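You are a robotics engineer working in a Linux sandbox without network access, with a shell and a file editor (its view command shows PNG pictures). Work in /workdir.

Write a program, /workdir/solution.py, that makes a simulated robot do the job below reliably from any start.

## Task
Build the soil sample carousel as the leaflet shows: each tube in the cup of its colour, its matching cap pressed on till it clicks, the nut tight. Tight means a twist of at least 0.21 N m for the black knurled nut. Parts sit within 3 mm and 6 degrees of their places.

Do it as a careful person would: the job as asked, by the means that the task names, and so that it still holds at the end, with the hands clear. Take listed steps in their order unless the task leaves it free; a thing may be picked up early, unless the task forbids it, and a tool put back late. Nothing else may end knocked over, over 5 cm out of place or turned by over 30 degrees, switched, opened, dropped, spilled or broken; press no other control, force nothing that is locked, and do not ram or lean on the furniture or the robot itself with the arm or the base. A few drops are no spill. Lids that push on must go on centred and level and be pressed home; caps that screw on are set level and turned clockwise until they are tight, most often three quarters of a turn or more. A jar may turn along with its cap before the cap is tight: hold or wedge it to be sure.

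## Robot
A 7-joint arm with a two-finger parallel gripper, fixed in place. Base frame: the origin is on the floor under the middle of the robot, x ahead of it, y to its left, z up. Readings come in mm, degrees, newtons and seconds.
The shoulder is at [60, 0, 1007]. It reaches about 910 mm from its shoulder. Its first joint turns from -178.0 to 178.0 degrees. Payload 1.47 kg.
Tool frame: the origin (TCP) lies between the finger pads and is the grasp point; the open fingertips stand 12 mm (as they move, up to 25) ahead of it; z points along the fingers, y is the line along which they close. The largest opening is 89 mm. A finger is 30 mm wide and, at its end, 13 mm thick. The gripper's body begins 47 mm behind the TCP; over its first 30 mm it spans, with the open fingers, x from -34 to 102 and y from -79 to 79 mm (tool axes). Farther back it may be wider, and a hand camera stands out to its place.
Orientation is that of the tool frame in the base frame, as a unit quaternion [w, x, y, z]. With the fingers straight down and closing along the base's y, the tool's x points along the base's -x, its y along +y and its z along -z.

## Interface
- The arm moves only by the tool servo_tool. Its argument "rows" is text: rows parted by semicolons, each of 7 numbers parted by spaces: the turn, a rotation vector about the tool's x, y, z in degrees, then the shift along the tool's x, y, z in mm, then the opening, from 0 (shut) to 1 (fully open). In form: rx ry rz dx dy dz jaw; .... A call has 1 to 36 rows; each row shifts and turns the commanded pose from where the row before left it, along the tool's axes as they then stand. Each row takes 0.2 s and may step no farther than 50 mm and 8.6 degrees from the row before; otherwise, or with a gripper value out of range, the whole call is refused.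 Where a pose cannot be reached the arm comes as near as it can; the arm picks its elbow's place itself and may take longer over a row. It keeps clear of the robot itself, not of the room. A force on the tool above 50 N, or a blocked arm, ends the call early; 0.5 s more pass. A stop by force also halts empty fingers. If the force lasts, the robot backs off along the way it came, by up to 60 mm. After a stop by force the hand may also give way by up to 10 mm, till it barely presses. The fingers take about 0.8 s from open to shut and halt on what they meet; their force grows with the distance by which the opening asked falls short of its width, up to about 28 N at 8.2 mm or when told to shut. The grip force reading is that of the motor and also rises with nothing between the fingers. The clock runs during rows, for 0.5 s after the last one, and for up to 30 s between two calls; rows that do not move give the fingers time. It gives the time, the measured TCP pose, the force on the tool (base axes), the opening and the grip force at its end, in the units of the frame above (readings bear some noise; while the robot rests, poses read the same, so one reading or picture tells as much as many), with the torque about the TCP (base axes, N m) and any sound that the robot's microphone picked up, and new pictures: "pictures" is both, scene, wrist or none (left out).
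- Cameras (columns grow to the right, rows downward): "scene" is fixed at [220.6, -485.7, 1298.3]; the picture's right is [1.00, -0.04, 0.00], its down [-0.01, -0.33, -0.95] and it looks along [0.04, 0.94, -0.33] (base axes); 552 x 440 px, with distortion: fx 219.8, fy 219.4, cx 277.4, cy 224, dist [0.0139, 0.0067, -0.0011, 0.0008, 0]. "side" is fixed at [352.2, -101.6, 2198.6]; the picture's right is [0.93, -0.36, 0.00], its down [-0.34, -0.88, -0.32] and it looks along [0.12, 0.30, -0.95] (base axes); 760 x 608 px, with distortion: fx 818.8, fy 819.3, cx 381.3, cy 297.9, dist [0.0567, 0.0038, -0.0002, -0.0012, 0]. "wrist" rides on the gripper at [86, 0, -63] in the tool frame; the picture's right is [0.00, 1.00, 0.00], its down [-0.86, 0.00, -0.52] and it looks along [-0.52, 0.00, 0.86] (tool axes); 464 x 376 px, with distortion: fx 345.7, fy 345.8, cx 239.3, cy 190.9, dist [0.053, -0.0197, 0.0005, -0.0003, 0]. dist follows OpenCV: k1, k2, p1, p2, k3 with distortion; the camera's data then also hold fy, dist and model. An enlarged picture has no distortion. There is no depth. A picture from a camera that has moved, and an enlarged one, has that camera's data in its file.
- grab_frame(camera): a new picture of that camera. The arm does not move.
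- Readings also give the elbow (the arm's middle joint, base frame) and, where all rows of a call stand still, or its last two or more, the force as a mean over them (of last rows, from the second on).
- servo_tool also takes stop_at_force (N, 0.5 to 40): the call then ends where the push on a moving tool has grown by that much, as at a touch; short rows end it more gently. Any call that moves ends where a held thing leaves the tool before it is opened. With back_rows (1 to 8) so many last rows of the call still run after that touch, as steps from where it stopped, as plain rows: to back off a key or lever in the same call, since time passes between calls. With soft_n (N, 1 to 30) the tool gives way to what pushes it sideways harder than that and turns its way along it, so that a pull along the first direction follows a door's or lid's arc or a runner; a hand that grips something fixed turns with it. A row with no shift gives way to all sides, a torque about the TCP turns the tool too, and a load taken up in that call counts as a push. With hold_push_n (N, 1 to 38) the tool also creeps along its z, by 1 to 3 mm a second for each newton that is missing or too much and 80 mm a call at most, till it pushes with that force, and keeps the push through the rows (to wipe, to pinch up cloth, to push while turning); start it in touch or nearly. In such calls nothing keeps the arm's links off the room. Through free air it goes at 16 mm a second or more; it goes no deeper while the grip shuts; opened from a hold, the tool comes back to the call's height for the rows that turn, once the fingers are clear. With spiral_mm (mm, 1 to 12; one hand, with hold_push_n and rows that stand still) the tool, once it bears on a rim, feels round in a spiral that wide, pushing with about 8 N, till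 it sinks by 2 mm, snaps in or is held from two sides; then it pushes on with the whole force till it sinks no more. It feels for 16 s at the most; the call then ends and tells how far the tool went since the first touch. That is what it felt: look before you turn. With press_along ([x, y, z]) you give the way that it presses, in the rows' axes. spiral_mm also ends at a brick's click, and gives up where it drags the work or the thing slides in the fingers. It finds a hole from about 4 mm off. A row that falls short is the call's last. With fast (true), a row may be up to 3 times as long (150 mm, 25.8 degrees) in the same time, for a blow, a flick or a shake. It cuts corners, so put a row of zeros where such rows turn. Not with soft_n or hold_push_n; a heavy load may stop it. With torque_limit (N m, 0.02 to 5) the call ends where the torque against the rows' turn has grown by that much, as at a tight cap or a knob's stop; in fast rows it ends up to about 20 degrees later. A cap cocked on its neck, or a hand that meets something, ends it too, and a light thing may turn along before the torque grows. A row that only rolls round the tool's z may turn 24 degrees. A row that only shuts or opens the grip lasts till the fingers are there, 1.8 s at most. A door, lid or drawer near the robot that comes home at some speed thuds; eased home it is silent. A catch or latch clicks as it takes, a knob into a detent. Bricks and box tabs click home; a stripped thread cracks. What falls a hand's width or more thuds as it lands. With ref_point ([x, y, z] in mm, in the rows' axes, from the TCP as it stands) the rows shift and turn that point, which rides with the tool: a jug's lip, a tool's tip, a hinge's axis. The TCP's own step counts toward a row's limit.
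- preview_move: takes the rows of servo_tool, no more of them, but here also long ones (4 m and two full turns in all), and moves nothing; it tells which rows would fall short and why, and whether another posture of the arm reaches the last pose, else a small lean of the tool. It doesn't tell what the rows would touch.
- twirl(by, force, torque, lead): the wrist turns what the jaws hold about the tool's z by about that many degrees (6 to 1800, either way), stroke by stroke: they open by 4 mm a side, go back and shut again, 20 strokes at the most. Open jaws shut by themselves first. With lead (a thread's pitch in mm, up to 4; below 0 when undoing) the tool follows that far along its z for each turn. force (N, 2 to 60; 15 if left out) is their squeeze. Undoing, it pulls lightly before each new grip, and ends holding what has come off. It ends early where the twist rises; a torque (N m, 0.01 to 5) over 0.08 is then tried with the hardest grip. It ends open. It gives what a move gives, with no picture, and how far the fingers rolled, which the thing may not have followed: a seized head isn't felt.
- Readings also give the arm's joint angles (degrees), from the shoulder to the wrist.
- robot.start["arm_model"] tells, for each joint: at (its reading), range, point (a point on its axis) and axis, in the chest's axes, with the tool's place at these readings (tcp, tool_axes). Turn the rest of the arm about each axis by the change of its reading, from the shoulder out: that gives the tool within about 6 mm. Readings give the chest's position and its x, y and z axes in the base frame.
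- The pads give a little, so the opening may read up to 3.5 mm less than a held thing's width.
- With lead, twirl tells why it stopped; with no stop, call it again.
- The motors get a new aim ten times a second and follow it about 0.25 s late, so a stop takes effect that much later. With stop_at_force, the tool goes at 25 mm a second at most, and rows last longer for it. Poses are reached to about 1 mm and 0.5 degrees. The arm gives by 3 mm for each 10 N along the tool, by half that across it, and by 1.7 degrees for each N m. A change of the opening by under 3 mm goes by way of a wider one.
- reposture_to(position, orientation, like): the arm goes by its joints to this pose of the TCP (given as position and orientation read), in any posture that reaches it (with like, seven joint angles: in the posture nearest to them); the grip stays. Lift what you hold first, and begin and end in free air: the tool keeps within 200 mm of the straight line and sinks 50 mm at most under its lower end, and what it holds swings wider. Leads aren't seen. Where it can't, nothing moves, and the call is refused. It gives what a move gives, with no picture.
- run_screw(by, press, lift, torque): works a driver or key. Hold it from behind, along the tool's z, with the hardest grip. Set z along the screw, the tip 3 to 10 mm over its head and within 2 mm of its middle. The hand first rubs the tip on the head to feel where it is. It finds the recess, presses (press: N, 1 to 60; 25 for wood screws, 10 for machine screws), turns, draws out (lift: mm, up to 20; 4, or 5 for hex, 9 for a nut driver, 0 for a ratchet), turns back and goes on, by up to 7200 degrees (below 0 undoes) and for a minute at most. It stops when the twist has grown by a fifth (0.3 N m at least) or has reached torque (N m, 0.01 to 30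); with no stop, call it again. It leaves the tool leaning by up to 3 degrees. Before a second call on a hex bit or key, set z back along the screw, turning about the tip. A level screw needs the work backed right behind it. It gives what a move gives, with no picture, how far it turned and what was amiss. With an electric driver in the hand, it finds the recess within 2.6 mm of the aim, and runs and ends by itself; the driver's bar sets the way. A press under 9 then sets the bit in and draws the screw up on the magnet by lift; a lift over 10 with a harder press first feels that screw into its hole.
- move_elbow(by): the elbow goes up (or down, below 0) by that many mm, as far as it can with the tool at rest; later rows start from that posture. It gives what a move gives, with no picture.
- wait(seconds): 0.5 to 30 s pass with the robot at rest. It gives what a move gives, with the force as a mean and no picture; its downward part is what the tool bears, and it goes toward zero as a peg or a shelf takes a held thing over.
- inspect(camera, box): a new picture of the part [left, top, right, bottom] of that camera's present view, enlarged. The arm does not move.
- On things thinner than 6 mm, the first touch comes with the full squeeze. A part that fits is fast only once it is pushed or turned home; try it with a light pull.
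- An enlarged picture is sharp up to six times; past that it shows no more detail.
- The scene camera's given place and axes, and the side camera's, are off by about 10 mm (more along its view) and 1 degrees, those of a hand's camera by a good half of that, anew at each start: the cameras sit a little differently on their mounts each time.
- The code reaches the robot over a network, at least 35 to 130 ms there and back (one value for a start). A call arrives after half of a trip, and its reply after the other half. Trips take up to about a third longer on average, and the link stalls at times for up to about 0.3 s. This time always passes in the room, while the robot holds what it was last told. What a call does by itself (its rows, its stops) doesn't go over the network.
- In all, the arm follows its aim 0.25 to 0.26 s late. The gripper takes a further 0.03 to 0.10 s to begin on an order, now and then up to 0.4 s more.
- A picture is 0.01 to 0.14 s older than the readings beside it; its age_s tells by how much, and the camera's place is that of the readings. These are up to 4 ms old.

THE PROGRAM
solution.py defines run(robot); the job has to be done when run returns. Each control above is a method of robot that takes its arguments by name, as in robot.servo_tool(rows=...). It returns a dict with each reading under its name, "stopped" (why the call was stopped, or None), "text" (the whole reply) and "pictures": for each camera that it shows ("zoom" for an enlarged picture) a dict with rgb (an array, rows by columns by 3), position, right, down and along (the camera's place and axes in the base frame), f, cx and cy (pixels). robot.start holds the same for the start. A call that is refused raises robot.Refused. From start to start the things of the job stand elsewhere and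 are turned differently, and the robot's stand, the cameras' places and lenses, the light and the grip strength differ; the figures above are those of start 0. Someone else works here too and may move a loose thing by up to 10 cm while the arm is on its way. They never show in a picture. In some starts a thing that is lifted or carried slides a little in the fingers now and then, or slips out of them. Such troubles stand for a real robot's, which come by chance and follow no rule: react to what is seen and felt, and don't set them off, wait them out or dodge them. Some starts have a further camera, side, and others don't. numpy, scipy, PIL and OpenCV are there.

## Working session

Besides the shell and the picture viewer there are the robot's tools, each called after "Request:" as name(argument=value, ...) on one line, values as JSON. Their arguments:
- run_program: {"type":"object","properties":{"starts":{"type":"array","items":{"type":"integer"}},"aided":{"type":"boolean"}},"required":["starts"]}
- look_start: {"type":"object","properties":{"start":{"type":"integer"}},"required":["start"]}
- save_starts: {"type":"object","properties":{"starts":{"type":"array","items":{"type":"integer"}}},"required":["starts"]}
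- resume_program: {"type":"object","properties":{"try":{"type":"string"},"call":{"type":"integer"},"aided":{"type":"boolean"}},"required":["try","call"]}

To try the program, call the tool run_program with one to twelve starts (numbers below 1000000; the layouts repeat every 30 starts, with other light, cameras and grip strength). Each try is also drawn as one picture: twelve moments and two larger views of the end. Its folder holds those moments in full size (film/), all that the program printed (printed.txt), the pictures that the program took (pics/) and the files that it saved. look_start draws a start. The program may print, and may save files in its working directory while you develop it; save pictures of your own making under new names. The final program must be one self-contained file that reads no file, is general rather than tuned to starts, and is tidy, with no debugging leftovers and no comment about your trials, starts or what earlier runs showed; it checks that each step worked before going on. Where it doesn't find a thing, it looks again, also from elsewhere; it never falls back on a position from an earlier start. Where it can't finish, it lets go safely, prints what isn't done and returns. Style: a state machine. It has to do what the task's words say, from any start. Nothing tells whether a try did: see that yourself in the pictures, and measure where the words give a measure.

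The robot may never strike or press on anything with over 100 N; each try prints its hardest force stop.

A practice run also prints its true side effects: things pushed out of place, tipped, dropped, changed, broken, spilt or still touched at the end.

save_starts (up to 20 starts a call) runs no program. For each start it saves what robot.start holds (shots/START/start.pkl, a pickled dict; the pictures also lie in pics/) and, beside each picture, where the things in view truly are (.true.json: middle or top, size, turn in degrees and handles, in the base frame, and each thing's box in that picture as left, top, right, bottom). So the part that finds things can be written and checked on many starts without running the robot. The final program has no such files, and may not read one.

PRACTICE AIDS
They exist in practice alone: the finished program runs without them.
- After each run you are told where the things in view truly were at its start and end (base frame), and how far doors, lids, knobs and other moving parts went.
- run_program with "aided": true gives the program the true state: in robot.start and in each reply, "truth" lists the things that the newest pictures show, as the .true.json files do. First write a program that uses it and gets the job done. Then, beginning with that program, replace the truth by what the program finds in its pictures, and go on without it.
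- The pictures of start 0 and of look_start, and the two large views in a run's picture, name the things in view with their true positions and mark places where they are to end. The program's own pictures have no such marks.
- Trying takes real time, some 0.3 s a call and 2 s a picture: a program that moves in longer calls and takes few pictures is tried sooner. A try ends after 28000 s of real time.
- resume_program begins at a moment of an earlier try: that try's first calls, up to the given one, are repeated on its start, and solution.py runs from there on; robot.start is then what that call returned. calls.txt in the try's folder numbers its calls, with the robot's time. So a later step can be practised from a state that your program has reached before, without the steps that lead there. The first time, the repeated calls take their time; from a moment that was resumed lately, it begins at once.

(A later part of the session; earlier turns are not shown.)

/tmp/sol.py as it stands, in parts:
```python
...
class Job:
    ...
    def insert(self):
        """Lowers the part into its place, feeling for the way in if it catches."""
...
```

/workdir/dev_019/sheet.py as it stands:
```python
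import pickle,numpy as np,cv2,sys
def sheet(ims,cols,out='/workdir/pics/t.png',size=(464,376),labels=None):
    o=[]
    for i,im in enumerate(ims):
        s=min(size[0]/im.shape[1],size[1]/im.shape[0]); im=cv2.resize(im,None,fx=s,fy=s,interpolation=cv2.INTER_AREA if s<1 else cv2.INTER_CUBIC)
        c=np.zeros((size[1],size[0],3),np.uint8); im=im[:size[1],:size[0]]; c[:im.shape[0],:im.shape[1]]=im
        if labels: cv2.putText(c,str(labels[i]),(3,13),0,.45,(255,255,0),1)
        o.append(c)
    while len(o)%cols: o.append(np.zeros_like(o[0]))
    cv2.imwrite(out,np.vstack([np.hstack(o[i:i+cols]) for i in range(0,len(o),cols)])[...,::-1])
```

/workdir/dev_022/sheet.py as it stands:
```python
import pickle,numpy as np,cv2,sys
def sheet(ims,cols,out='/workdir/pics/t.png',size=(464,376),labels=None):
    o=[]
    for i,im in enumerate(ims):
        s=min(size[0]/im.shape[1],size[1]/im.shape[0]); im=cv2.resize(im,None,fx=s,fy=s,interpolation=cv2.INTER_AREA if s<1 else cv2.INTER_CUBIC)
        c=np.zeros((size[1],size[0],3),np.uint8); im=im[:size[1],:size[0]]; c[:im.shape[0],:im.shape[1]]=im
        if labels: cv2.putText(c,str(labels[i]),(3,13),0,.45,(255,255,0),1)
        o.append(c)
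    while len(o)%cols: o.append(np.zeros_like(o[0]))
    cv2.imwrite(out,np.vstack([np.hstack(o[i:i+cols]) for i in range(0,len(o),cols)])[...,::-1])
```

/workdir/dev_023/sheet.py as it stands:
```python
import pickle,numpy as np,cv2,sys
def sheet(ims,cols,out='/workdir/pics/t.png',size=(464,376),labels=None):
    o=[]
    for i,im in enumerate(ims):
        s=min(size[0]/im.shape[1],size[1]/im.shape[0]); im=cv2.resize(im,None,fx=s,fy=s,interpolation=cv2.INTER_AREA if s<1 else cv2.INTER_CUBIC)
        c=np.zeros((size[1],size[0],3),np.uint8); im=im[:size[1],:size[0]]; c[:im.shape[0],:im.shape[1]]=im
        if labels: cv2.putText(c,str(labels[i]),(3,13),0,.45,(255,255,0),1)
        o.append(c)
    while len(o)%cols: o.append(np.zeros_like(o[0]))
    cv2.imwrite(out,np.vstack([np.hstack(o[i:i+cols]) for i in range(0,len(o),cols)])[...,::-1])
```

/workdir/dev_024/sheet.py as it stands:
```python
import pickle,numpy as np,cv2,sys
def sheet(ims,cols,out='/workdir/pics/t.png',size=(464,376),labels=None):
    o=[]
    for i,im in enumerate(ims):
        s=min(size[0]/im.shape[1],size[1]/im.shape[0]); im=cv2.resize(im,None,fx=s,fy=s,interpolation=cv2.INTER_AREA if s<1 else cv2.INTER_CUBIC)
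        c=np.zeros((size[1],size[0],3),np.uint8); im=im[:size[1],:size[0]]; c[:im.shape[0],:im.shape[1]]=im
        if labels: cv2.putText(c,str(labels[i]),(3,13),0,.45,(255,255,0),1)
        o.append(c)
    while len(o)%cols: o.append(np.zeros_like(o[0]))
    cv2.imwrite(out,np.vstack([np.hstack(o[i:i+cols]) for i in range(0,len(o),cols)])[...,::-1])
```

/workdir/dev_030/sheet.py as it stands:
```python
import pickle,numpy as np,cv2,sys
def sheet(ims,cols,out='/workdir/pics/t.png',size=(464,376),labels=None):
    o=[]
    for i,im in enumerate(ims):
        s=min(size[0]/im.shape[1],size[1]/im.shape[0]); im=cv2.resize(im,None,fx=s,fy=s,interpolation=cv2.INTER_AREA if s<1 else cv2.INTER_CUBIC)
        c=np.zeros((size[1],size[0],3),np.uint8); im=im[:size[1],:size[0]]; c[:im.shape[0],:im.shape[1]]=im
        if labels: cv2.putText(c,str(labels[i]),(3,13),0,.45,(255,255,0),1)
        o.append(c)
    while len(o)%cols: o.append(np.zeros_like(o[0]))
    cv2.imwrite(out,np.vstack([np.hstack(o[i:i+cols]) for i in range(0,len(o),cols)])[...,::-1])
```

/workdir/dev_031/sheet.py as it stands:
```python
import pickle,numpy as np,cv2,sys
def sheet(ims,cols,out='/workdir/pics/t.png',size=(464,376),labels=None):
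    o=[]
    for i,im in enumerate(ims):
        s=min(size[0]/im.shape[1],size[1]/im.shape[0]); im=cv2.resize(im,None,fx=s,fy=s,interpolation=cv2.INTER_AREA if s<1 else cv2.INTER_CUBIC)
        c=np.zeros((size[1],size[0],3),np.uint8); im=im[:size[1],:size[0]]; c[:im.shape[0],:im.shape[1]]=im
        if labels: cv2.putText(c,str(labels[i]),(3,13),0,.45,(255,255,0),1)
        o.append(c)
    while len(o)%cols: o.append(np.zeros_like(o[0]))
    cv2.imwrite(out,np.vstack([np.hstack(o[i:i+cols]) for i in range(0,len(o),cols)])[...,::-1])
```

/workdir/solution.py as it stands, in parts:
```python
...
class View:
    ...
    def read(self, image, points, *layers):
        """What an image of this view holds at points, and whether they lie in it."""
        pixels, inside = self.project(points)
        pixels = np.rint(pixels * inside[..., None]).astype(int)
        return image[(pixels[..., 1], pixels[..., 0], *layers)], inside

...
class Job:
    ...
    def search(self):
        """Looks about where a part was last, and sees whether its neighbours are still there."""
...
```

View /workdir/pics/short_insertions2.png

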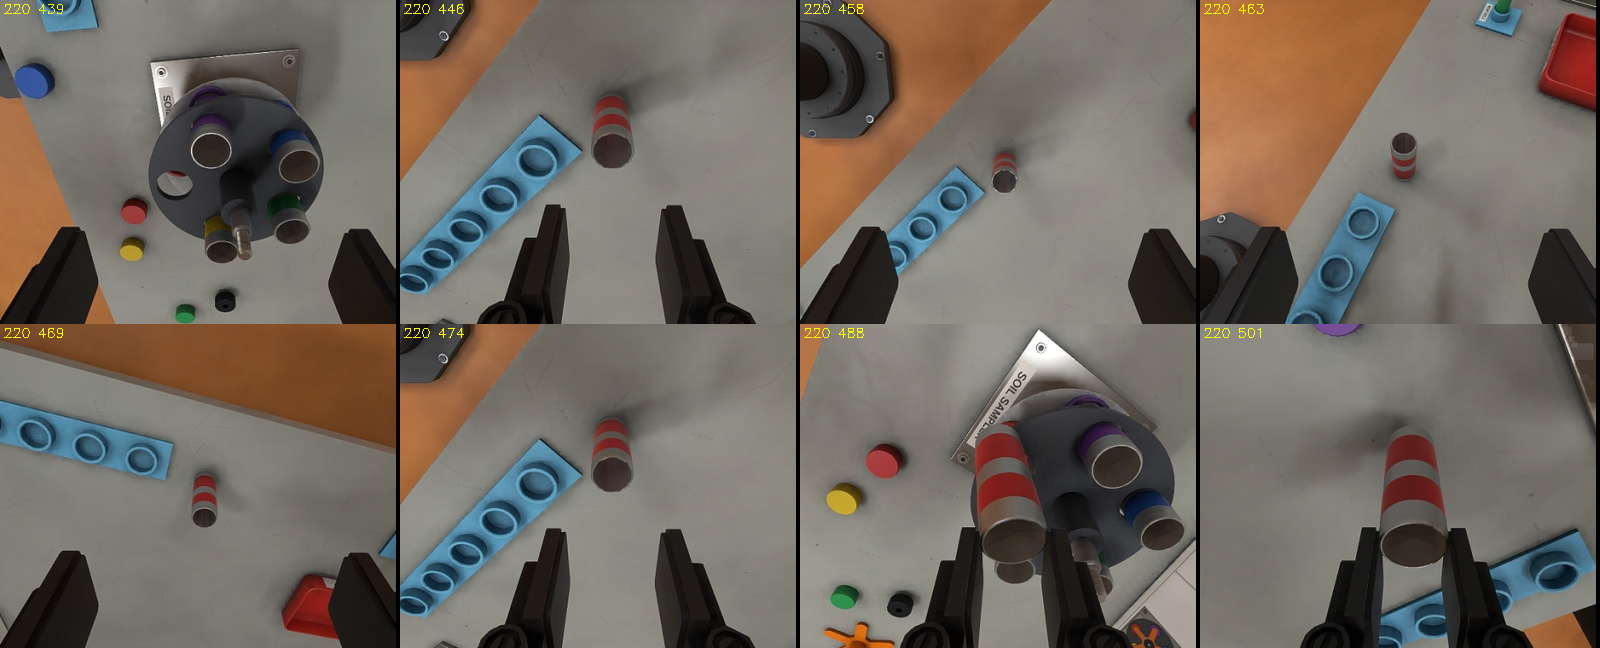

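Request:
run_program(starts=[224,225,226,227,228,229,236,238,246,247,251,253], aided=false)

```text
start 224: the program ran to its end; ended at 1111 s after 634 calls; force stops 0; side effects: none; picture: runs/035_start224/film.png
truly, at the start (base frame, mm): brass collar middle [647.0, 186.0, 744.0], turned -78.0 degrees; white cup plate middle [164.0, 638.0, 762.0], turned -170.0 degrees; grey guide plate middle [545.0, 272.0, 761.0], turned -30.0 degrees; orange star keeper middle [651.0, 33.0, 750.0], turned -128.0 degrees; red sample tube middle [275.0, 265.0, 777.0], turned 162.0 degrees; yellow sample tube middle [520.0, 129.0, 777.0], turned 31.0 degrees; green sample tube middle [47.0, 703.0, 777.0], turned 156.0 degrees; blue sample tube middle [252.0, 524.0, 777.0], turned 8.0 degrees; purple sample tube middle [273.0, 458.0, 777.0], turned 55.0 degrees; red tube cap middle [340.0, 494.0, 747.0], turned -92.0 degrees; yellow tube cap middle [459.0, 461.0, 747.0], turned -60.0 degrees; green tube cap middle [298.0, 342.0, 747.0], turned -165.0 degrees; blue tube cap middle [252.0, 382.0, 747.0], turned 88.0 degrees; purple tube cap middle [374.0, 236.0, 747.0], turned -7.0 degrees; black knurled nut middle [450.0, 165.0, 750.0], turned 110.0 degrees
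truly, at the end (base frame, mm): brass collar middle [396.0, 368.0, 796.0], turned -47.0 degrees; white cup plate middle [396.0, 368.0, 823.0], turned -46.0 degrees; grey guide plate middle [396.0, 368.0, 866.0], turned -45.0 degrees; orange star keeper middle [393.0, 365.0, 897.0], turned -45.0 degrees; red sample tube middle [364.0, 336.0, 842.0], turned 152.0 degrees; yellow sample tube middle [417.0, 327.0, 842.0], turned 89.0 degrees; green sample tube middle [442.0, 375.0, 842.0], turned -13.0 degrees; blue sample tube middle [404.0, 413.0, 842.0], turned 147.0 degrees; purple sample tube middle [356.0, 388.0, 842.0], turned 15.0 degrees; red tube cap middle [364.0, 336.0, 879.0], turned -111.0 degrees; yellow tube cap middle [417.0, 327.0, 879.0], turned 58.0 degrees; green tube cap middle [442.0, 375.0, 879.0], turned 35.0 degrees; blue tube cap middle [404.0, 413.0, 879.0], turned 27.0 degrees; purple tube cap middle [356.0, 388.0, 879.0], turned -106.0 degrees; black knurled nut middle [396.0, 368.0, 917.0], turned 137.0 degrees; carousel leaflet middle [660.0, 490.0, 873.0], turned -53.0 degrees
the yellow cap has clicked
the green cap has clicked
the blue cap has clicked
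the purple cap has clicked
the red cap has clicked
the nut bears a twist of 0.33 N m
The carousel is built.

start 225: the program ran to its end; ended at 1278 s after 721 calls; force stops 0; side effects: none; picture: runs/035_start225/film.png
truly, at the start (base frame, mm): brass collar middle [305.0, 492.0, 744.0], turned -140.0 degrees; white cup plate middle [360.0, 591.0, 762.0], turned 120.0 degrees; grey guide plate middle [658.0, 304.0, 761.0], turned -45.0 degrees; orange star keeper middle [721.0, 99.0, 750.0], turned -169.0 degrees; red sample tube middle [97.0, 639.0, 777.0], turned -9.0 degrees; yellow sample tube middle [420.0, 391.0, 783.0], turned -85.0 degrees; green sample tube middle [188.0, 727.0, 777.0], turned -41.0 degrees; blue sample tube middle [452.0, 288.0, 753.0], turned -46.0 degrees; purple sample tube middle [255.0, 372.0, 777.0], turned -36.0 degrees; red tube cap middle [400.0, 302.0, 747.0], turned -105.0 degrees; yellow tube cap middle [555.0, 177.0, 747.0], turned 129.0 degrees; green tube cap middle [842.0, 300.0, 747.0], turned -90.0 degrees; blue tube cap middle [328.0, 319.0, 747.0], turned 8.0 degrees; purple tube cap middle [423.0, 482.0, 747.0], turned -102.0 degrees; black knurled nut middle [475.0, 242.0, 750.0], turned -122.0 degrees
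truly, at the end (base frame, mm): brass collar middle [502.0, 403.0, 796.0], turned -168.0 degrees; white cup plate middle [502.0, 403.0, 823.0], turned -45.0 degrees; grey guide plate middle [502.0, 403.0, 866.0], turned -45.0 degrees; orange star keeper middle [499.0, 400.0, 897.0], turned -45.0 degrees; red sample tube middle [470.0, 371.0, 842.0], turned -19.0 degrees; yellow sample tube middle [524.0, 362.0, 842.0], turned 37.0 degrees; green sample tube middle [547.0, 410.0, 842.0], turned 16.0 degrees; blue sample tube middle [509.0, 449.0, 842.0], turned -26.0 degrees; purple sample tube middle [461.0, 424.0, 842.0], turned -66.0 degrees; red tube cap middle [470.0, 371.0, 879.0], turned 74.0 degrees; yellow tube cap middle [524.0, 362.0, 879.0], turned -140.0 degrees; green tube cap middle [547.0, 410.0, 879.0], turned 149.0 degrees; blue tube cap middle [509.0, 449.0, 879.0], turned -90.0 degrees; purple tube cap middle [461.0, 424.0, 879.0], turned 178.0 degrees; black knurled nut middle [502.0, 403.0, 917.0], turned -122.0 degrees; carousel leaflet middle [754.0, 589.0, 873.0], turned -34.0 degrees
the yellow cap has clicked
the green cap has clicked
the blue cap has clicked
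the purple cap has clicked
the red cap has clicked
the nut bears a twist of 0.32 N m
The carousel is built.

start 226: the program ran to its end; ended at 1340 s after 776 calls; force stops 0; side effects: none; picture: runs/035_start226/film.png
truly, at the start (base frame, mm): brass collar middle [626.0, 79.0, 744.0], turned -113.0 degrees; white cup plate middle [487.0, 286.0, 762.0], turned -85.0 degrees; grey guide plate middle [507.0, -96.0, 761.0], turned 89.0 degrees; orange star keeper middle [455.0, -270.0, 750.0], turned -131.0 degrees; red sample tube middle [398.0, 563.0, 777.0], turned -174.0 degrees; yellow sample tube middle [315.0, 206.0, 777.0], turned -15.0 degrees; green sample tube middle [513.0, 427.0, 777.0], turned 73.0 degrees; blue sample tube middle [292.0, 499.0, 753.0], turned -173.0 degrees; purple sample tube middle [295.0, 428.0, 777.0], turned 104.0 degrees; red tube cap middle [417.0, 172.0, 747.0], turned 21.0 degrees; yellow tube cap middle [367.0, 74.0, 747.0], turned -109.0 degrees; green tube cap middle [345.0, -97.0, 747.0], turned -103.0 degrees; blue tube cap middle [443.0, 392.0, 747.0], turned 169.0 degrees; purple tube cap middle [294.0, 45.0, 747.0], turned -25.0 degrees; black knurled nut middle [336.0, -180.0, 750.0], turned 6.0 degrees
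truly, at the end (base frame, mm): brass collar middle [490.0, 80.0, 796.0], turned -119.0 degrees; white cup plate middle [490.0, 80.0, 823.0], turned -90.0 degrees; grey guide plate middle [490.0, 80.0, 866.0], turned -91.0 degrees; orange star keeper middle [486.0, 80.0, 897.0], turned -90.0 degrees; red sample tube middle [444.0, 80.0, 842.0], turned 156.0 degrees; yellow sample tube middle [476.0, 37.0, 842.0], turned 54.0 degrees; green sample tube middle [527.0, 52.0, 842.0], turned 111.0 degrees; blue sample tube middle [528.0, 107.0, 842.0], turned -93.0 degrees; purple sample tube middle [476.0, 123.0, 842.0], turned 35.0 degrees; red tube cap middle [444.0, 80.0, 879.0], turned -161.0 degrees; yellow tube cap middle [476.0, 37.0, 879.0], turned -20.0 degrees; green tube cap middle [527.0, 52.0, 879.0], turned -34.0 degrees; blue tube cap middle [528.0, 107.0, 879.0], turned 38.0 degrees; purple tube cap middle [476.0, 123.0, 879.0], turned 174.0 degrees; black knurled nut middle [490.0, 80.0, 917.0], turned -67.0 degrees; carousel leaflet middle [805.0, 79.0, 873.0], turned -85.0 degrees
grasp: the fingers did not close on the collar
the yellow cap has clicked
the green cap has clicked
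the blue cap has clicked
the purple cap has clicked
the red cap has clicked
the nut bears a twist of 0.33 N m
The carousel is built.

start 227: the program ran to its end; ended at 1053 s after 624 calls; force stops 0; side effects: none; picture: runs/035_start227/film.png
truly, at the start (base frame, mm): brass collar middle [670.0, -205.0, 744.0], turned 69.0 degrees; white cup plate middle [639.0, 111.0, 762.0], turned -67.0 degrees; grey guide plate middle [634.0, -331.0, 761.0], turned 177.0 degrees; orange star keeper middle [440.0, -453.0, 750.0], turned -106.0 degrees; red sample tube middle [348.0, 259.0, 777.0], turned -155.0 degrees; yellow sample tube middle [384.0, -160.0, 777.0], turned -176.0 degrees; green sample tube middle [519.0, 271.0, 777.0], turned 136.0 degrees; blue sample tube middle [636.0, -135.0, 777.0], turned -175.0 degrees; purple sample tube middle [393.0, -100.0, 777.0], turned -56.0 degrees; red tube cap middle [482.0, -335.0, 747.0], turned -25.0 degrees; yellow tube cap middle [417.0, -306.0, 747.0], turned 164.0 degrees; green tube cap middle [694.0, -451.0, 747.0], turned 151.0 degrees; blue tube cap middle [687.0, -94.0, 747.0], turned -63.0 degrees; purple tube cap middle [504.0, -231.0, 747.0], turned -75.0 degrees; black knurled nut middle [358.0, -258.0, 750.0], turned -52.0 degrees
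truly, at the end (base frame, mm): brass collar middle [540.0, -120.0, 796.0], turned 96.0 degrees; white cup plate middle [540.0, -120.0, 823.0], turned -90.0 degrees; grey guide plate middle [540.0, -120.0, 866.0], turned -90.0 degrees; orange star keeper middle [536.0, -120.0, 897.0], turned -90.0 degrees; red sample tube middle [495.0, -120.0, 842.0], turned -116.0 degrees; yellow sample tube middle [526.0, -164.0, 842.0], turned -176.0 degrees; green sample tube middle [577.0, -147.0, 842.0], turned -164.0 degrees; blue sample tube middle [578.0, -93.0, 842.0], turned -153.0 degrees; purple sample tube middle [526.0, -77.0, 842.0], turned -7.0 degrees; red tube cap middle [495.0, -120.0, 879.0], turned 15.0 degrees; yellow tube cap middle [526.0, -164.0, 879.0], turned -116.0 degrees; green tube cap middle [577.0, -147.0, 879.0], turned -148.0 degrees; blue tube cap middle [578.0, -93.0, 879.0], turned -71.0 degrees; purple tube cap middle [526.0, -77.0, 879.0], turned -65.0 degrees; black knurled nut middle [540.0, -120.0, 917.0], turned -44.0 degrees; carousel leaflet middle [844.0, -37.0, 873.0], turned -92.0 degrees
the yellow cap has clicked
the green cap has clicked
the blue cap has clicked
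the purple cap has clicked
the red cap has clicked
the nut bears a twist of 0.34 N m
The carousel is built.

start 228: the program ran to its end; ended at 1311 s after 732 calls; force stops 0; side effects: none; picture: runs/035_start228/film.png
truly, at the start (base frame, mm): brass collar middle [558.0, 251.0, 744.0], turned 44.0 degrees; white cup plate middle [364.0, 618.0, 762.0], turned 136.0 degrees; grey guide plate middle [655.0, 353.0, 761.0], turned 88.0 degrees; orange star keeper middle [825.0, 217.0, 750.0], turned 136.0 degrees; red sample tube middle [349.0, 480.0, 753.0], turned -32.0 degrees; yellow sample tube middle [450.0, 503.0, 777.0], turned -88.0 degrees; green sample tube middle [257.0, 580.0, 777.0], turned 0.0 degrees; blue sample tube middle [286.0, 533.0, 777.0], turned -26.0 degrees; purple sample tube middle [563.0, 558.0, 777.0], turned 68.0 degrees; red tube cap middle [464.0, 233.0, 747.0], turned 133.0 degrees; yellow tube cap middle [537.0, 495.0, 747.0], turned 129.0 degrees; green tube cap middle [614.0, 155.0, 747.0], turned 180.0 degrees; blue tube cap middle [374.0, 336.0, 747.0], turned 69.0 degrees; purple tube cap middle [413.0, 460.0, 747.0], turned 152.0 degrees; black knurled nut middle [724.0, 178.0, 750.0], turned 104.0 degrees
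truly, at the end (base frame, mm): brass collar middle [502.0, 403.0, 796.0], turned 49.0 degrees; white cup plate middle [502.0, 403.0, 823.0], turned -45.0 degrees; grey guide plate middle [502.0, 403.0, 866.0], turned -45.0 degrees; orange star keeper middle [499.0, 400.0, 897.0], turned -45.0 degrees; red sample tube middle [470.0, 370.0, 842.0], turned -15.0 degrees; yellow sample tube middle [523.0, 363.0, 842.0], turned -118.0 degrees; green sample tube middle [547.0, 410.0, 842.0], turned 57.0 degrees; blue sample tube middle [509.0, 449.0, 842.0], turned -125.0 degrees; purple sample tube middle [460.0, 424.0, 842.0], turned -72.0 degrees; red tube cap middle [470.0, 370.0, 879.0], turned -37.0 degrees; yellow tube cap middle [523.0, 363.0, 879.0], turned 39.0 degrees; green tube cap middle [547.0, 410.0, 879.0], turned -50.0 degrees; blue tube cap middle [509.0, 449.0, 879.0], turned -2.0 degrees; purple tube cap middle [460.0, 424.0, 879.0], turned -126.0 degrees; black knurled nut middle [502.0, 403.0, 917.0], turned 112.0 degrees; carousel leaflet middle [750.0, 601.0, 873.0], turned -36.0 degrees
the yellow cap has clicked
the green cap has clicked
the blue cap has clicked
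the purple cap has clicked
the red cap has clicked
the nut bears a twist of 0.30 N m
The carousel is built.

start 229: the program ran to its end; ended at 1222 s after 715 calls; force stops 0; side effects: none; picture: runs/035_start229/film.png
truly, at the start (base frame, mm): brass collar middle [353.0, 528.0, 744.0], turned -179.0 degrees; white cup plate middle [319.0, 707.0, 762.0], turned 124.0 degrees; grey guide plate middle [638.0, 357.0, 761.0], turned -46.0 degrees; orange star keeper middle [717.0, 199.0, 750.0], turned -17.0 degrees; red sample tube middle [537.0, 575.0, 777.0], turned -16.0 degrees; yellow sample tube middle [598.0, 462.0, 777.0], turned 127.0 degrees; green sample tube middle [210.0, 752.0, 777.0], turned -140.0 degrees; blue sample tube middle [271.0, 582.0, 777.0], turned 121.0 degrees; purple sample tube middle [37.0, 624.0, 777.0], turned 13.0 degrees; red tube cap middle [334.0, 377.0, 747.0], turned -43.0 degrees; yellow tube cap middle [445.0, 235.0, 747.0], turned 29.0 degrees; green tube cap middle [392.0, 352.0, 747.0], turned 99.0 degrees; blue tube cap middle [464.0, 304.0, 747.0], turned 91.0 degrees; purple tube cap middle [384.0, 277.0, 747.0], turned -132.0 degrees; black knurled nut middle [552.0, 242.0, 750.0], turned 176.0 degrees
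truly, at the end (base frame, mm): brass collar middle [467.0, 439.0, 796.0], turned 146.0 degrees; white cup plate middle [467.0, 438.0, 823.0], turned -45.0 degrees; grey guide plate middle [467.0, 439.0, 866.0], turned -45.0 degrees; orange star keeper middle [464.0, 435.0, 897.0], turned -45.0 degrees; red sample tube middle [434.0, 406.0, 842.0], turned 82.0 degrees; yellow sample tube middle [488.0, 398.0, 842.0], turned -73.0 degrees; green sample tube middle [512.0, 445.0, 842.0], turned 82.0 degrees; blue sample tube middle [474.0, 483.0, 842.0], turned 22.0 degrees; purple sample tube middle [426.0, 459.0, 842.0], turned -16.0 degrees; red tube cap middle [434.0, 406.0, 879.0], turned -133.0 degrees; yellow tube cap middle [488.0, 398.0, 879.0], turned -86.0 degrees; green tube cap middle [512.0, 445.0, 879.0], turned 118.0 degrees; blue tube cap middle [474.0, 483.0, 879.0], turned 121.0 degrees; purple tube cap middle [426.0, 459.0, 879.0], turned -152.0 degrees; black knurled nut middle [467.0, 438.0, 917.0], turned 173.0 degrees; carousel leaflet middle [690.0, 629.0, 873.0], turned -49.0 degrees
carry: the yellow cap slipped out of the fingers
the yellow cap has clicked
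the green cap has clicked
the blue cap has clicked
the purple cap has clicked
the red cap has clicked
the nut bears a twist of 0.33 N m
The carousel is built.

start 236: the program ran to its end; ended at 1159 s after 680 calls; force stops 0; side effects: none; picture: runs/035_start236/film.png
truly, at the start (base frame, mm): brass collar middle [494.0, 485.0, 744.0], turned -45.0 degrees; white cup plate middle [356.0, 575.0, 762.0], turned -48.0 degrees; grey guide plate middle [622.0, 269.0, 761.0], turned -45.0 degrees; orange star keeper middle [701.0, 93.0, 750.0], turned 34.0 degrees; red sample tube middle [69.0, 550.0, 777.0], turned 113.0 degrees; yellow sample tube middle [149.0, 412.0, 777.0], turned 137.0 degrees; green sample tube middle [416.0, 463.0, 777.0], turned 15.0 degrees; blue sample tube middle [267.0, 508.0, 777.0], turned -161.0 degrees; purple sample tube middle [227.0, 592.0, 777.0], turned -105.0 degrees; red tube cap middle [391.0, 229.0, 747.0], turned 42.0 degrees; yellow tube cap middle [434.0, 271.0, 747.0], turned -109.0 degrees; green tube cap middle [597.0, 413.0, 747.0], turned 89.0 degrees; blue tube cap middle [366.0, 434.0, 747.0], turned 149.0 degrees; purple tube cap middle [569.0, 135.0, 747.0], turned -168.0 degrees; black knurled nut middle [484.0, 231.0, 750.0], turned 93.0 degrees
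truly, at the end (base frame, mm): brass collar middle [466.0, 368.0, 796.0], turned -49.0 degrees; white cup plate middle [467.0, 368.0, 823.0], turned -45.0 degrees; grey guide plate middle [467.0, 368.0, 866.0], turned -45.0 degrees; orange star keeper middle [464.0, 364.0, 897.0], turned -45.0 degrees; red sample tube middle [434.0, 335.0, 842.0], turned 32.0 degrees; yellow sample tube middle [487.0, 326.0, 842.0], turned -104.0 degrees; green sample tube middle [512.0, 374.0, 842.0], turned 55.0 degrees; blue sample tube middle [474.0, 413.0, 842.0], turned 100.0 degrees; purple sample tube middle [425.0, 388.0, 842.0], turned -134.0 degrees; red tube cap middle [434.0, 335.0, 879.0], turned -56.0 degrees; yellow tube cap middle [487.0, 326.0, 879.0], turned -170.0 degrees; green tube cap middle [512.0, 374.0, 879.0], turned 118.0 degrees; blue tube cap middle [474.0, 413.0, 879.0], turned 141.0 degrees; purple tube cap middle [425.0, 388.0, 879.0], turned 122.0 degrees; black knurled nut middle [467.0, 368.0, 917.0], turned 49.0 degrees; carousel leaflet middle [726.0, 518.0, 873.0], turned -50.0 degrees
the yellow cap has clicked
the green cap has clicked
the blue cap has clicked
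the purple cap has clicked
the red cap has clicked
carry: the nut slipped out of the fingers
the nut bears a twist of 0.30 N m
The carousel is built.

start 238: the program ran to its end; ended at 1402 s after 830 calls; force stops 0; side effects: none; picture: runs/035_start238/film.png
truly, at the start (base frame, mm): brass collar middle [505.0, -49.0, 744.0], turned -128.0 degrees; white cup plate middle [667.0, 234.0, 762.0], turned 32.0 degrees; grey guide plate middle [650.0, -190.0, 761.0], turned 79.0 degrees; orange star keeper middle [640.0, -416.0, 750.0], turned -71.0 degrees; red sample tube middle [520.0, -85.0, 753.0], turned -88.0 degrees; yellow sample tube middle [538.0, 55.0, 777.0], turned 21.0 degrees; green sample tube middle [708.0, 369.0, 777.0], turned 7.0 degrees; blue sample tube middle [643.0, 33.0, 783.0], turned 64.0 degrees; purple sample tube middle [524.0, 398.0, 777.0], turned 150.0 degrees; red tube cap middle [472.0, -109.0, 747.0], turned -18.0 degrees; yellow tube cap middle [522.0, -275.0, 747.0], turned 122.0 degrees; green tube cap middle [767.0, -220.0, 747.0], turned -137.0 degrees; blue tube cap middle [770.0, -1.0, 747.0], turned -98.0 degrees; purple tube cap middle [444.0, 126.0, 747.0], turned -10.0 degrees; black knurled nut middle [507.0, -363.0, 750.0], turned -79.0 degrees
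truly, at the end (base frame, mm): brass collar middle [640.0, -20.0, 796.0], turned -126.0 degrees; white cup plate middle [640.0, -20.0, 823.0], turned -91.0 degrees; grey guide plate middle [640.0, -20.0, 866.0], turned -91.0 degrees; orange star keeper middle [636.0, -20.0, 897.0], turned -90.0 degrees; red sample tube middle [595.0, -19.0, 842.0], turned -176.0 degrees; yellow sample tube middle [626.0, -64.0, 842.0], turned -30.0 degrees; green sample tube middle [677.0, -48.0, 842.0], turned -161.0 degrees; blue sample tube middle [679.0, 7.0, 842.0], turned -77.0 degrees; purple sample tube middle [627.0, 23.0, 842.0], turned 117.0 degrees; red tube cap middle [595.0, -19.0, 879.0], turned -61.0 degrees; yellow tube cap middle [626.0, -64.0, 879.0], turned -179.0 degrees; green tube cap middle [677.0, -48.0, 879.0], turned -137.0 degrees; blue tube cap middle [679.0, 7.0, 879.0], turned -88.0 degrees; purple tube cap middle [627.0, 23.0, 879.0], turned -107.0 degrees; black knurled nut middle [640.0, -20.0, 917.0], turned -60.0 degrees; carousel leaflet middle [932.0, -59.0, 873.0], turned -82.0 degrees
carry: the green tube slipped out of the fingers
the yellow cap has clicked
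the green cap has clicked
the blue cap has clicked
the purple cap has clicked
carry: the red cap slipped out of the fingers
the red cap has clicked
the nut bears a twist of 0.30 N m
The carousel is built.

start 246: the program ran to its end; ended at 1720 s after 1027 calls; force stops 0; side effects: none; picture: runs/035_start246/film.png
truly, at the start (base frame, mm): brass collar middle [623.0, 17.0, 744.0], turned -58.0 degrees; white cup plate middle [316.0, 510.0, 762.0], turned -46.0 degrees; grey guide plate middle [621.0, 287.0, 761.0], turned -51.0 degrees; orange star keeper middle [660.0, 112.0, 750.0], turned -60.0 degrees; red sample tube middle [348.0, 329.0, 753.0], turned -134.0 degrees; yellow sample tube middle [454.0, 521.0, 777.0], turned 29.0 degrees; green sample tube middle [363.0, 383.0, 777.0], turned 75.0 degrees; blue sample tube middle [351.0, 660.0, 777.0], turned -61.0 degrees; purple sample tube middle [413.0, 298.0, 777.0], turned 147.0 degrees; red tube cap middle [515.0, 113.0, 747.0], turned 13.0 degrees; yellow tube cap middle [459.0, 228.0, 747.0], turned 51.0 degrees; green tube cap middle [734.0, 191.0, 747.0], turned 95.0 degrees; blue tube cap middle [377.0, 243.0, 747.0], turned -7.0 degrees; purple tube cap middle [514.0, 248.0, 747.0], turned -48.0 degrees; black knurled nut middle [505.0, 473.0, 750.0], turned 149.0 degrees
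truly, at the end (base frame, mm): brass collar middle [467.0, 368.0, 796.0], turned -68.0 degrees; white cup plate middle [467.0, 368.0, 823.0], turned -45.0 degrees; grey guide plate middle [467.0, 368.0, 866.0], turned -46.0 degrees; orange star keeper middle [463.0, 365.0, 897.0], turned -45.0 degrees; red sample tube middle [434.0, 335.0, 842.0], turned -124.0 degrees; yellow sample tube middle [487.0, 327.0, 842.0], turned 39.0 degrees; green sample tube middle [512.0, 374.0, 842.0], turned -95.0 degrees; blue sample tube middle [474.0, 413.0, 842.0], turned -117.0 degrees; purple sample tube middle [427.0, 389.0, 842.0], turned 55.0 degrees; red tube cap middle [434.0, 335.0, 879.0], turned -138.0 degrees; yellow tube cap middle [487.0, 327.0, 879.0], turned 81.0 degrees; green tube cap middle [512.0, 374.0, 879.0], turned -96.0 degrees; blue tube cap middle [474.0, 413.0, 879.0], turned -67.0 degrees; purple tube cap middle [427.0, 389.0, 879.0], turned 115.0 degrees; black knurled nut middle [467.0, 368.0, 917.0], turned -13.0 degrees; carousel leaflet middle [697.0, 550.0, 873.0], turned -29.0 degrees
carry: the collar slipped out of the fingers
carry: the collar slipped out of the fingers
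carry: the blue tube slipped out of the fingers
set_down: the blue tube slipped out of the fingers
the yellow cap has clicked
the green cap has clicked
the blue cap has clicked
carry: the purple cap slipped out of the fingers
the purple cap has clicked
the red cap has clicked
the nut bears a twist of 0.32 N m
The carousel is built.

start 247: the program ran to its end; ended at 1196 s after 687 calls; force stops 0; side effects: none; picture: runs/035_start247/film.png
truly, at the start (base frame, mm): brass collar middle [492.0, 252.0, 744.0], turned -105.0 degrees; white cup plate middle [338.0, 608.0, 762.0], turned -109.0 degrees; grey guide plate middle [597.0, 309.0, 761.0], turned 138.0 degrees; orange star keeper middle [653.0, 115.0, 750.0], turned 31.0 degrees; red sample tube middle [182.0, 690.0, 777.0], turned -22.0 degrees; yellow sample tube middle [356.0, 254.0, 777.0], turned -69.0 degrees; green sample tube middle [205.0, 544.0, 777.0], turned -18.0 degrees; blue sample tube middle [323.0, 313.0, 777.0], turned 111.0 degrees; purple sample tube middle [306.0, 415.0, 777.0], turned 57.0 degrees; red tube cap middle [572.0, 437.0, 747.0], turned -115.0 degrees; yellow tube cap middle [422.0, 231.0, 747.0], turned 133.0 degrees; green tube cap middle [760.0, 245.0, 747.0], turned 153.0 degrees; blue tube cap middle [448.0, 294.0, 747.0], turned 61.0 degrees; purple tube cap middle [465.0, 156.0, 747.0], turned 96.0 degrees; black knurled nut middle [517.0, 120.0, 750.0], turned 32.0 degrees
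truly, at the end (base frame, mm): brass collar middle [432.0, 403.0, 796.0], turned -60.0 degrees; white cup plate middle [431.0, 403.0, 823.0], turned -45.0 degrees; grey guide plate middle [432.0, 403.0, 866.0], turned -45.0 degrees; orange star keeper middle [429.0, 400.0, 897.0], turned -45.0 degrees; red sample tube middle [398.0, 370.0, 842.0], turned -26.0 degrees; yellow sample tube middle [452.0, 363.0, 842.0], turned -17.0 degrees; green sample tube middle [477.0, 410.0, 842.0], turned -47.0 degrees; blue sample tube middle [439.0, 448.0, 842.0], turned 4.0 degrees; purple sample tube middle [391.0, 424.0, 842.0], turned 28.0 degrees; red tube cap middle [398.0, 370.0, 879.0], turned -16.0 degrees; yellow tube cap middle [452.0, 363.0, 879.0], turned -76.0 degrees; green tube cap middle [477.0, 410.0, 879.0], turned 171.0 degrees; blue tube cap middle [439.0, 448.0, 879.0], turned 62.0 degrees; purple tube cap middle [391.0, 424.0, 879.0], turned 175.0 degrees; black knurled nut middle [431.0, 403.0, 917.0], turned 57.0 degrees; carousel leaflet middle [628.0, 646.0, 873.0], turned -50.0 degrees
the guide plate is no longer where it was
the yellow cap has clicked
carry: the green cap slipped out of the fingers
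the green cap has clicked
the blue cap has clicked
the purple cap has clicked
the red cap has clicked
the nut bears a twist of 0.34 N m
The carousel is built.

start 251: the program ran to its end; ended at 1335 s after 773 calls; force stops 0; side effects: none; picture: runs/035_start251/film.png
truly, at the start (base frame, mm): brass collar middle [741.0, -102.0, 744.0], turned -53.0 degrees; white cup plate middle [667.0, 125.0, 762.0], turned -88.0 degrees; grey guide plate middle [671.0, -253.0, 761.0], turned -88.0 degrees; orange star keeper middle [598.0, -435.0, 750.0], turned 17.0 degrees; red sample tube middle [570.0, 20.0, 777.0], turned -58.0 degrees; yellow sample tube middle [669.0, 284.0, 777.0], turned -92.0 degrees; green sample tube middle [758.0, 248.0, 777.0], turned -22.0 degrees; blue sample tube middle [709.0, -194.0, 758.0], turned -158.0 degrees; purple sample tube middle [596.0, -46.0, 783.0], turned -21.0 degrees; red tube cap middle [482.0, -427.0, 747.0], turned -48.0 degrees; yellow tube cap middle [478.0, -232.0, 747.0], turned -179.0 degrees; green tube cap middle [562.0, -264.0, 747.0], turned 83.0 degrees; blue tube cap middle [739.0, -13.0, 747.0], turned -153.0 degrees; purple tube cap middle [471.0, -25.0, 747.0], turned -68.0 degrees; black knurled nut middle [537.0, -144.0, 750.0], turned -86.0 degrees
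truly, at the end (base frame, mm): brass collar middle [640.0, -69.0, 796.0], turned -126.0 degrees; white cup plate middle [640.0, -70.0, 823.0], turned -90.0 degrees; grey guide plate middle [640.0, -70.0, 866.0], turned -90.0 degrees; orange star keeper middle [636.0, -70.0, 897.0], turned -90.0 degrees; red sample tube middle [595.0, -69.0, 842.0], turned -128.0 degrees; yellow sample tube middle [626.0, -114.0, 842.0], turned -91.0 degrees; green sample tube middle [678.0, -97.0, 842.0], turned -121.0 degrees; blue sample tube middle [678.0, -43.0, 842.0], turned -145.0 degrees; purple sample tube middle [627.0, -26.0, 842.0], turned 108.0 degrees; red tube cap middle [595.0, -69.0, 879.0], turned 173.0 degrees; yellow tube cap middle [626.0, -114.0, 879.0], turned -119.0 degrees; green tube cap middle [678.0, -97.0, 879.0], turned -147.0 degrees; blue tube cap middle [678.0, -43.0, 879.0], turned -153.0 degrees; purple tube cap middle [627.0, -26.0, 879.0], turned 52.0 degrees; black knurled nut middle [640.0, -70.0, 917.0], turned 171.0 degrees; carousel leaflet middle [924.0, -177.0, 873.0], turned -104.0 degrees
grasp: the fingers did not close on the collar
the yellow cap has clicked
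the green cap has clicked
the blue cap has clicked
the purple cap has clicked
the red cap has clicked
the nut bears a twist of 0.32 N m
The carousel is built.

start 253: the program ran to its end; ended at 1259 s after 744 calls; force stops 0; side effects: none; picture: runs/035_start253/film.png
truly, at the start (base frame, mm): brass collar middle [648.0, -122.0, 744.0], turned -21.0 degrees; white cup plate middle [616.0, 168.0, 762.0], turned 28.0 degrees; grey guide plate middle [602.0, -312.0, 761.0], turned -87.0 degrees; orange star keeper middle [456.0, -452.0, 750.0], turned 87.0 degrees; red sample tube middle [480.0, 144.0, 777.0], turned -156.0 degrees; yellow sample tube middle [595.0, -242.0, 758.0], turned -171.0 degrees; green sample tube middle [542.0, 40.0, 777.0], turned -3.0 degrees; blue sample tube middle [441.0, -253.0, 777.0], turned 25.0 degrees; purple sample tube middle [608.0, 26.0, 777.0], turned -24.0 degrees; red tube cap middle [449.0, -19.0, 747.0], turned -110.0 degrees; yellow tube cap middle [501.0, -354.0, 747.0], turned 83.0 degrees; green tube cap middle [404.0, -183.0, 747.0], turned -33.0 degrees; blue tube cap middle [408.0, -115.0, 747.0], turned 106.0 degrees; purple tube cap middle [421.0, -324.0, 747.0], turned 129.0 degrees; black knurled nut middle [667.0, -194.0, 750.0], turned -146.0 degrees
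truly, at the end (base frame, mm): brass collar middle [540.0, -120.0, 796.0], turned 2.0 degrees; white cup plate middle [540.0, -120.0, 823.0], turned -90.0 degrees; grey guide plate middle [540.0, -120.0, 866.0], turned -90.0 degrees; orange star keeper middle [536.0, -120.0, 897.0], turned -90.0 degrees; red sample tube middle [494.0, -120.0, 842.0], turned -168.0 degrees; yellow sample tube middle [526.0, -163.0, 842.0], turned 55.0 degrees; green sample tube middle [578.0, -148.0, 842.0], turned 16.0 degrees; blue sample tube middle [578.0, -93.0, 842.0], turned 93.0 degrees; purple sample tube middle [526.0, -76.0, 842.0], turned -144.0 degrees; red tube cap middle [494.0, -120.0, 879.0], turned 159.0 degrees; yellow tube cap middle [526.0, -163.0, 879.0], turned 104.0 degrees; green tube cap middle [578.0, -148.0, 879.0], turned 147.0 degrees; blue tube cap middle [578.0, -93.0, 879.0], turned -5.0 degrees; purple tube cap middle [526.0, -76.0, 879.0], turned 69.0 degrees; black knurled nut middle [540.0, -120.0, 917.0], turned 179.0 degrees; carousel leaflet middle [845.0, -207.0, 873.0], turned -102.0 degrees
approach: the collar is not where it was
grasp: the fingers did not close on the yellow cap
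the yellow cap has clicked
the green cap has clicked
the blue cap has clicked
the purple cap has clicked
the red cap has clicked
carry: the star slipped out of the fingers
tighten: the nut is not on the spindle
the nut bears a twist of 0.40 N m
The carousel is built.
```

```bash
cd /workdir; tail -75 runs/035_start253/calls.txt | tr '\n' ';'; python3 - <<'E'
import sys,glob; sys.path.insert(0,'dev')
from sheet import sheet
import cv2
fs=sorted(glob.glob('runs/035_start253/pics/*_zoom.png'))[-12:]
sheet([cv2.imread(f)[...,::-1] for f in fs],4,out='/workdir/pics/nut253.png',size=(400,324),labels=[f[-12:-9] for f in fs])
E
```

```text
670 984.1 s servo_tool;671 985.2 s servo_tool;672 989.7 s servo_tool;673 992.6 s servo_tool;674 993.4 s reposture_to;675 996.6 s servo_tool;676 997.4 s reposture_to;677 998.2 s servo_tool;678 999.2 s wait;679 999.2 s inspect;680 1000.2 s servo_tool;681 1002.0 s servo_tool;682 1003.0 s servo_tool;683 1004.0 s wait;684 1004.1 s inspect;685 1005.1 s servo_tool;686 1067.5 s twirl;687 1071.3 s servo_tool;688 1072.0 s servo_tool;689 1073.1 s wait;690 1073.1 s inspect;691 1074.4 s servo_tool;692 1075.8 s servo_tool;693 1076.6 s servo_tool;694 1078.4 s reposture_to;695 1079.5 s wait;696 1079.5 s inspect;697 1081.6 s reposture_to;698 1083.0 s reposture_to;699 1084.2 s reposture_to;700 1084.9 s servo_tool;701 1086.0 s wait;702 1086.0 s inspect;703 1086.8 s servo_tool;704 1088.0 s reposture_to;705 1089.8 s reposture_to;706 1091.4 s reposture_to;707 1092.5 s reposture_to;708 1093.6 s wait;709 1093.7 s inspect;710 1096.0 s reposture_to;711 1098.0 s reposture_to;712 1099.0 s reposture_to;713 1100.1 s wait;714 1100.1 s inspect;715 1131.3 s servo_tool;716 1132.0 s servo_tool;717 1133.2 s reposture_to;718 1134.2 s wait;719 1134.3 s inspect;720 1135.3 s servo_tool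;721 1140.4 s servo_tool;722 1141.6 s servo_tool;723 1142.7 s servo_tool;724 1143.7 s servo_tool;725 1144.7 s wait;726 1144.7 s inspect;727 1145.8 s servo_tool;728 1206.2 s twirl;729 1210.0 s servo_tool;730 1210.7 s servo_tool;731 1211.8 s wait;732 1211.8 s inspect;733 1212.7 s servo_tool;734 1246.5 s twirl;735 1250.3 s servo_tool;736 1251.2 s servo_tool;737 1251.9 s servo_tool;738 1252.7 s servo_tool;739 1253.6 s servo_tool;740 1254.6 s servo_tool;741 1256.1 s servo_tool;742 1257.2 s wait;743 1257.2 s inspect;744 1258.8 s servo_tool;
```

View /workdir/pics/nut253.png

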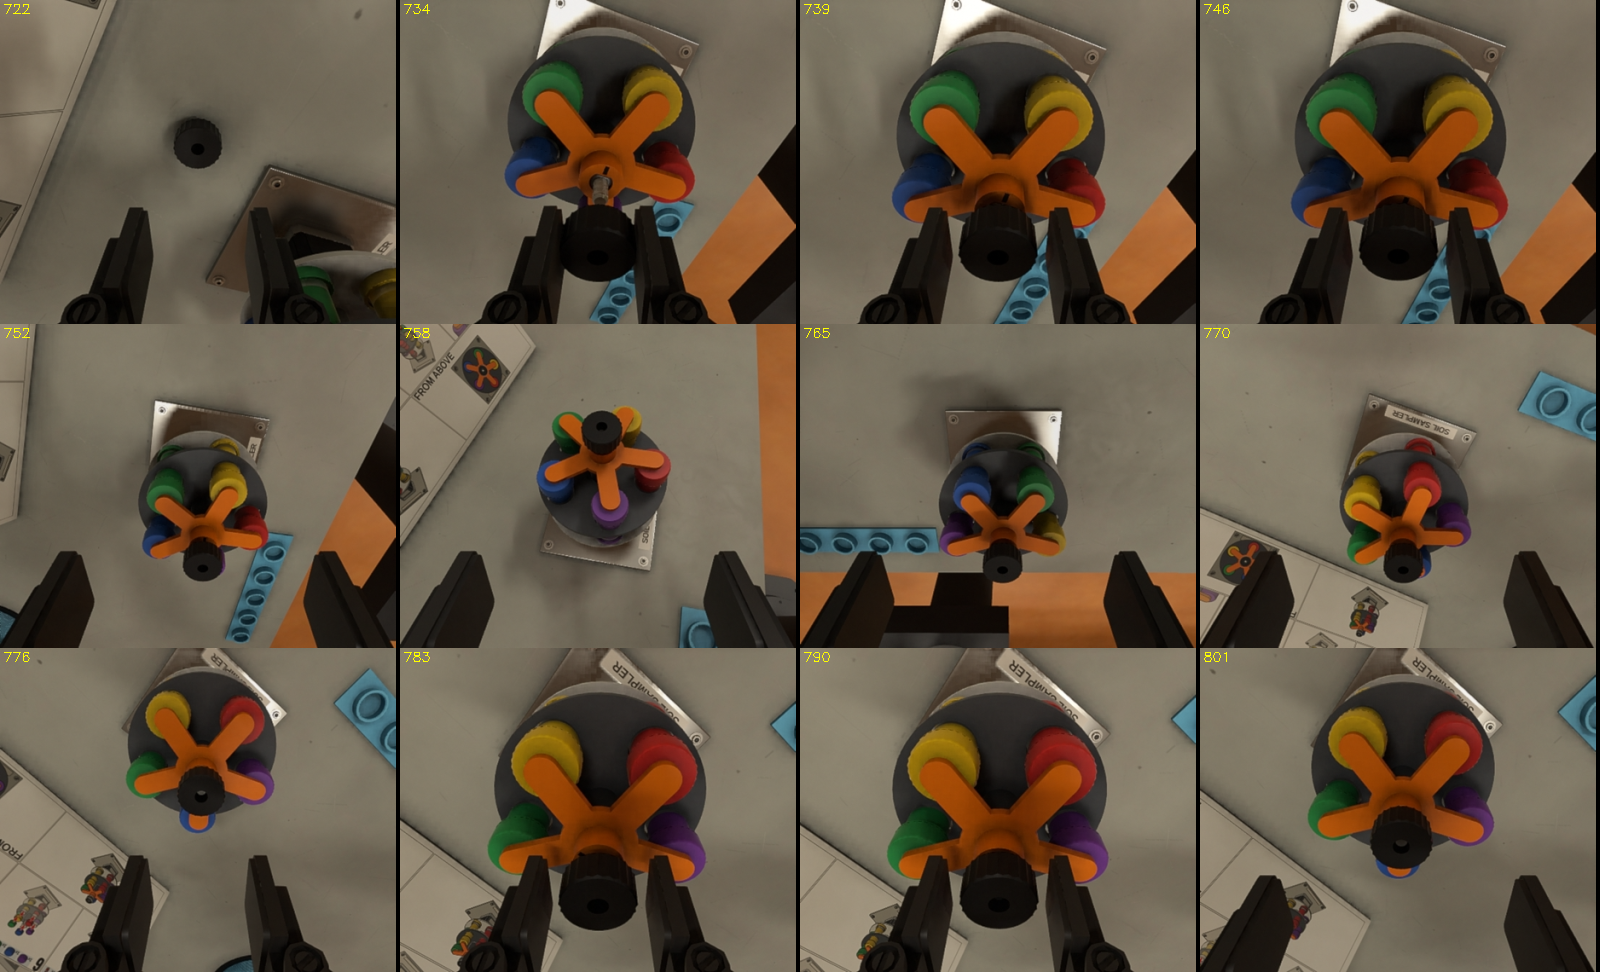

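```bash
cd /workdir; python3 - <<'E'
import sys,glob,re,collections; sys.path.insert(0,'dev')
from sheet import sheet
import cv2
runs=sorted(glob.glob('runs/03[345]_start*'))
c=collections.Counter(); t=collections.Counter()
for r in runs:
    s=open(r+'/printed.txt').read()
    for k,p in dict(slip='slipped out',miss='did not close',short='mm short',moved='(not|no longer) where it was',nut='not on the spindle',click='has clicked',built='is built',already='already',giveup='giving up').items():
        n=len(re.findall(p,s)); c[k]+=n; t[k]+=n>0
tw=[float(re.search(r'twist of ([\d.]+)',open(r+'/printed.txt').read())[1]) for r in runs]
print(len(runs),dict(c),dict(t),min(tw),max(tw))
print('same file:',all(open(r+'/solution.py').read()==open('solution.py').read() for r in runs))
ims=[cv2.imread(sorted(glob.glob(r+'/pics/*_zoom.png'),key=lambda f:int(f.split('/')[-1].split('_')[0]))[-1])[...,::-1] for r in runs]
sheet(ims,6,out='/workdir/pics/ends36.png',size=(280,227),labels=[r[-3:] for r in runs])
E
grep -nEi 'truth|pickle|open\(|imwrite|debug|trial|todo|aided|earlier run|import os|sleep' solution.py; grep -nE '^(import|from) ' solution.py; python3 -m pyflakes solution.py 2>&1 | head; sed -n 1,30p solution.py
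```

```text
36 {'slip': 48, 'miss': 9, 'short': 2, 'moved': 7, 'nut': 1, 'click': 180, 'built': 36, 'already': 0, 'giveup': 0} {'slip': 21, 'miss': 9, 'short': 2, 'moved': 7, 'nut': 1, 'click': 36, 'built': 36, 'already': 0, 'giveup': 0} 0.27 0.42
same file: True
7:from contextlib import suppress
8:from dataclasses import dataclass, field
9:from enum import Enum, auto
10:from functools import cached_property
11:from itertools import chain, product
13:import cv2
14:import numpy as np
15:from scipy.ndimage import gaussian_filter1d, label, maximum_filter
16:from scipy.sparse.csgraph import connected_components
17:from scipy.spatial import cKDTree
18:from scipy.spatial.transform import Rotation
python3.13: No module named pyflakes
"""Builds the soil sample carousel: a state machine over sight, planning and guarded moves.

Lengths are in mm, angles in degrees, forces in N, all in the base frame unless said otherwise.
A hand pose is (x, y, z, heading, tilt): the fingers close along a level line, the hand camera
looks towards the heading, and a positive tilt points the fingers towards the heading too.
"""
from contextlib import suppress
from dataclasses import dataclass, field
from enum import Enum, auto
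from functools import cached_property
from itertools import chain, product

import cv2
import numpy as np
from scipy.ndimage import gaussian_filter1d, label, maximum_filter
from scipy.sparse.csgraph import connected_components
from scipy.spatial import cKDTree
from scipy.spatial.transform import Rotation

UP = np.array([0.0, 0.0, 1.0])


class Trouble(Exception):
    """A step did not work out; it may be tried again."""


class GiveUp(Exception):
    """The job cannot be finished."""
```

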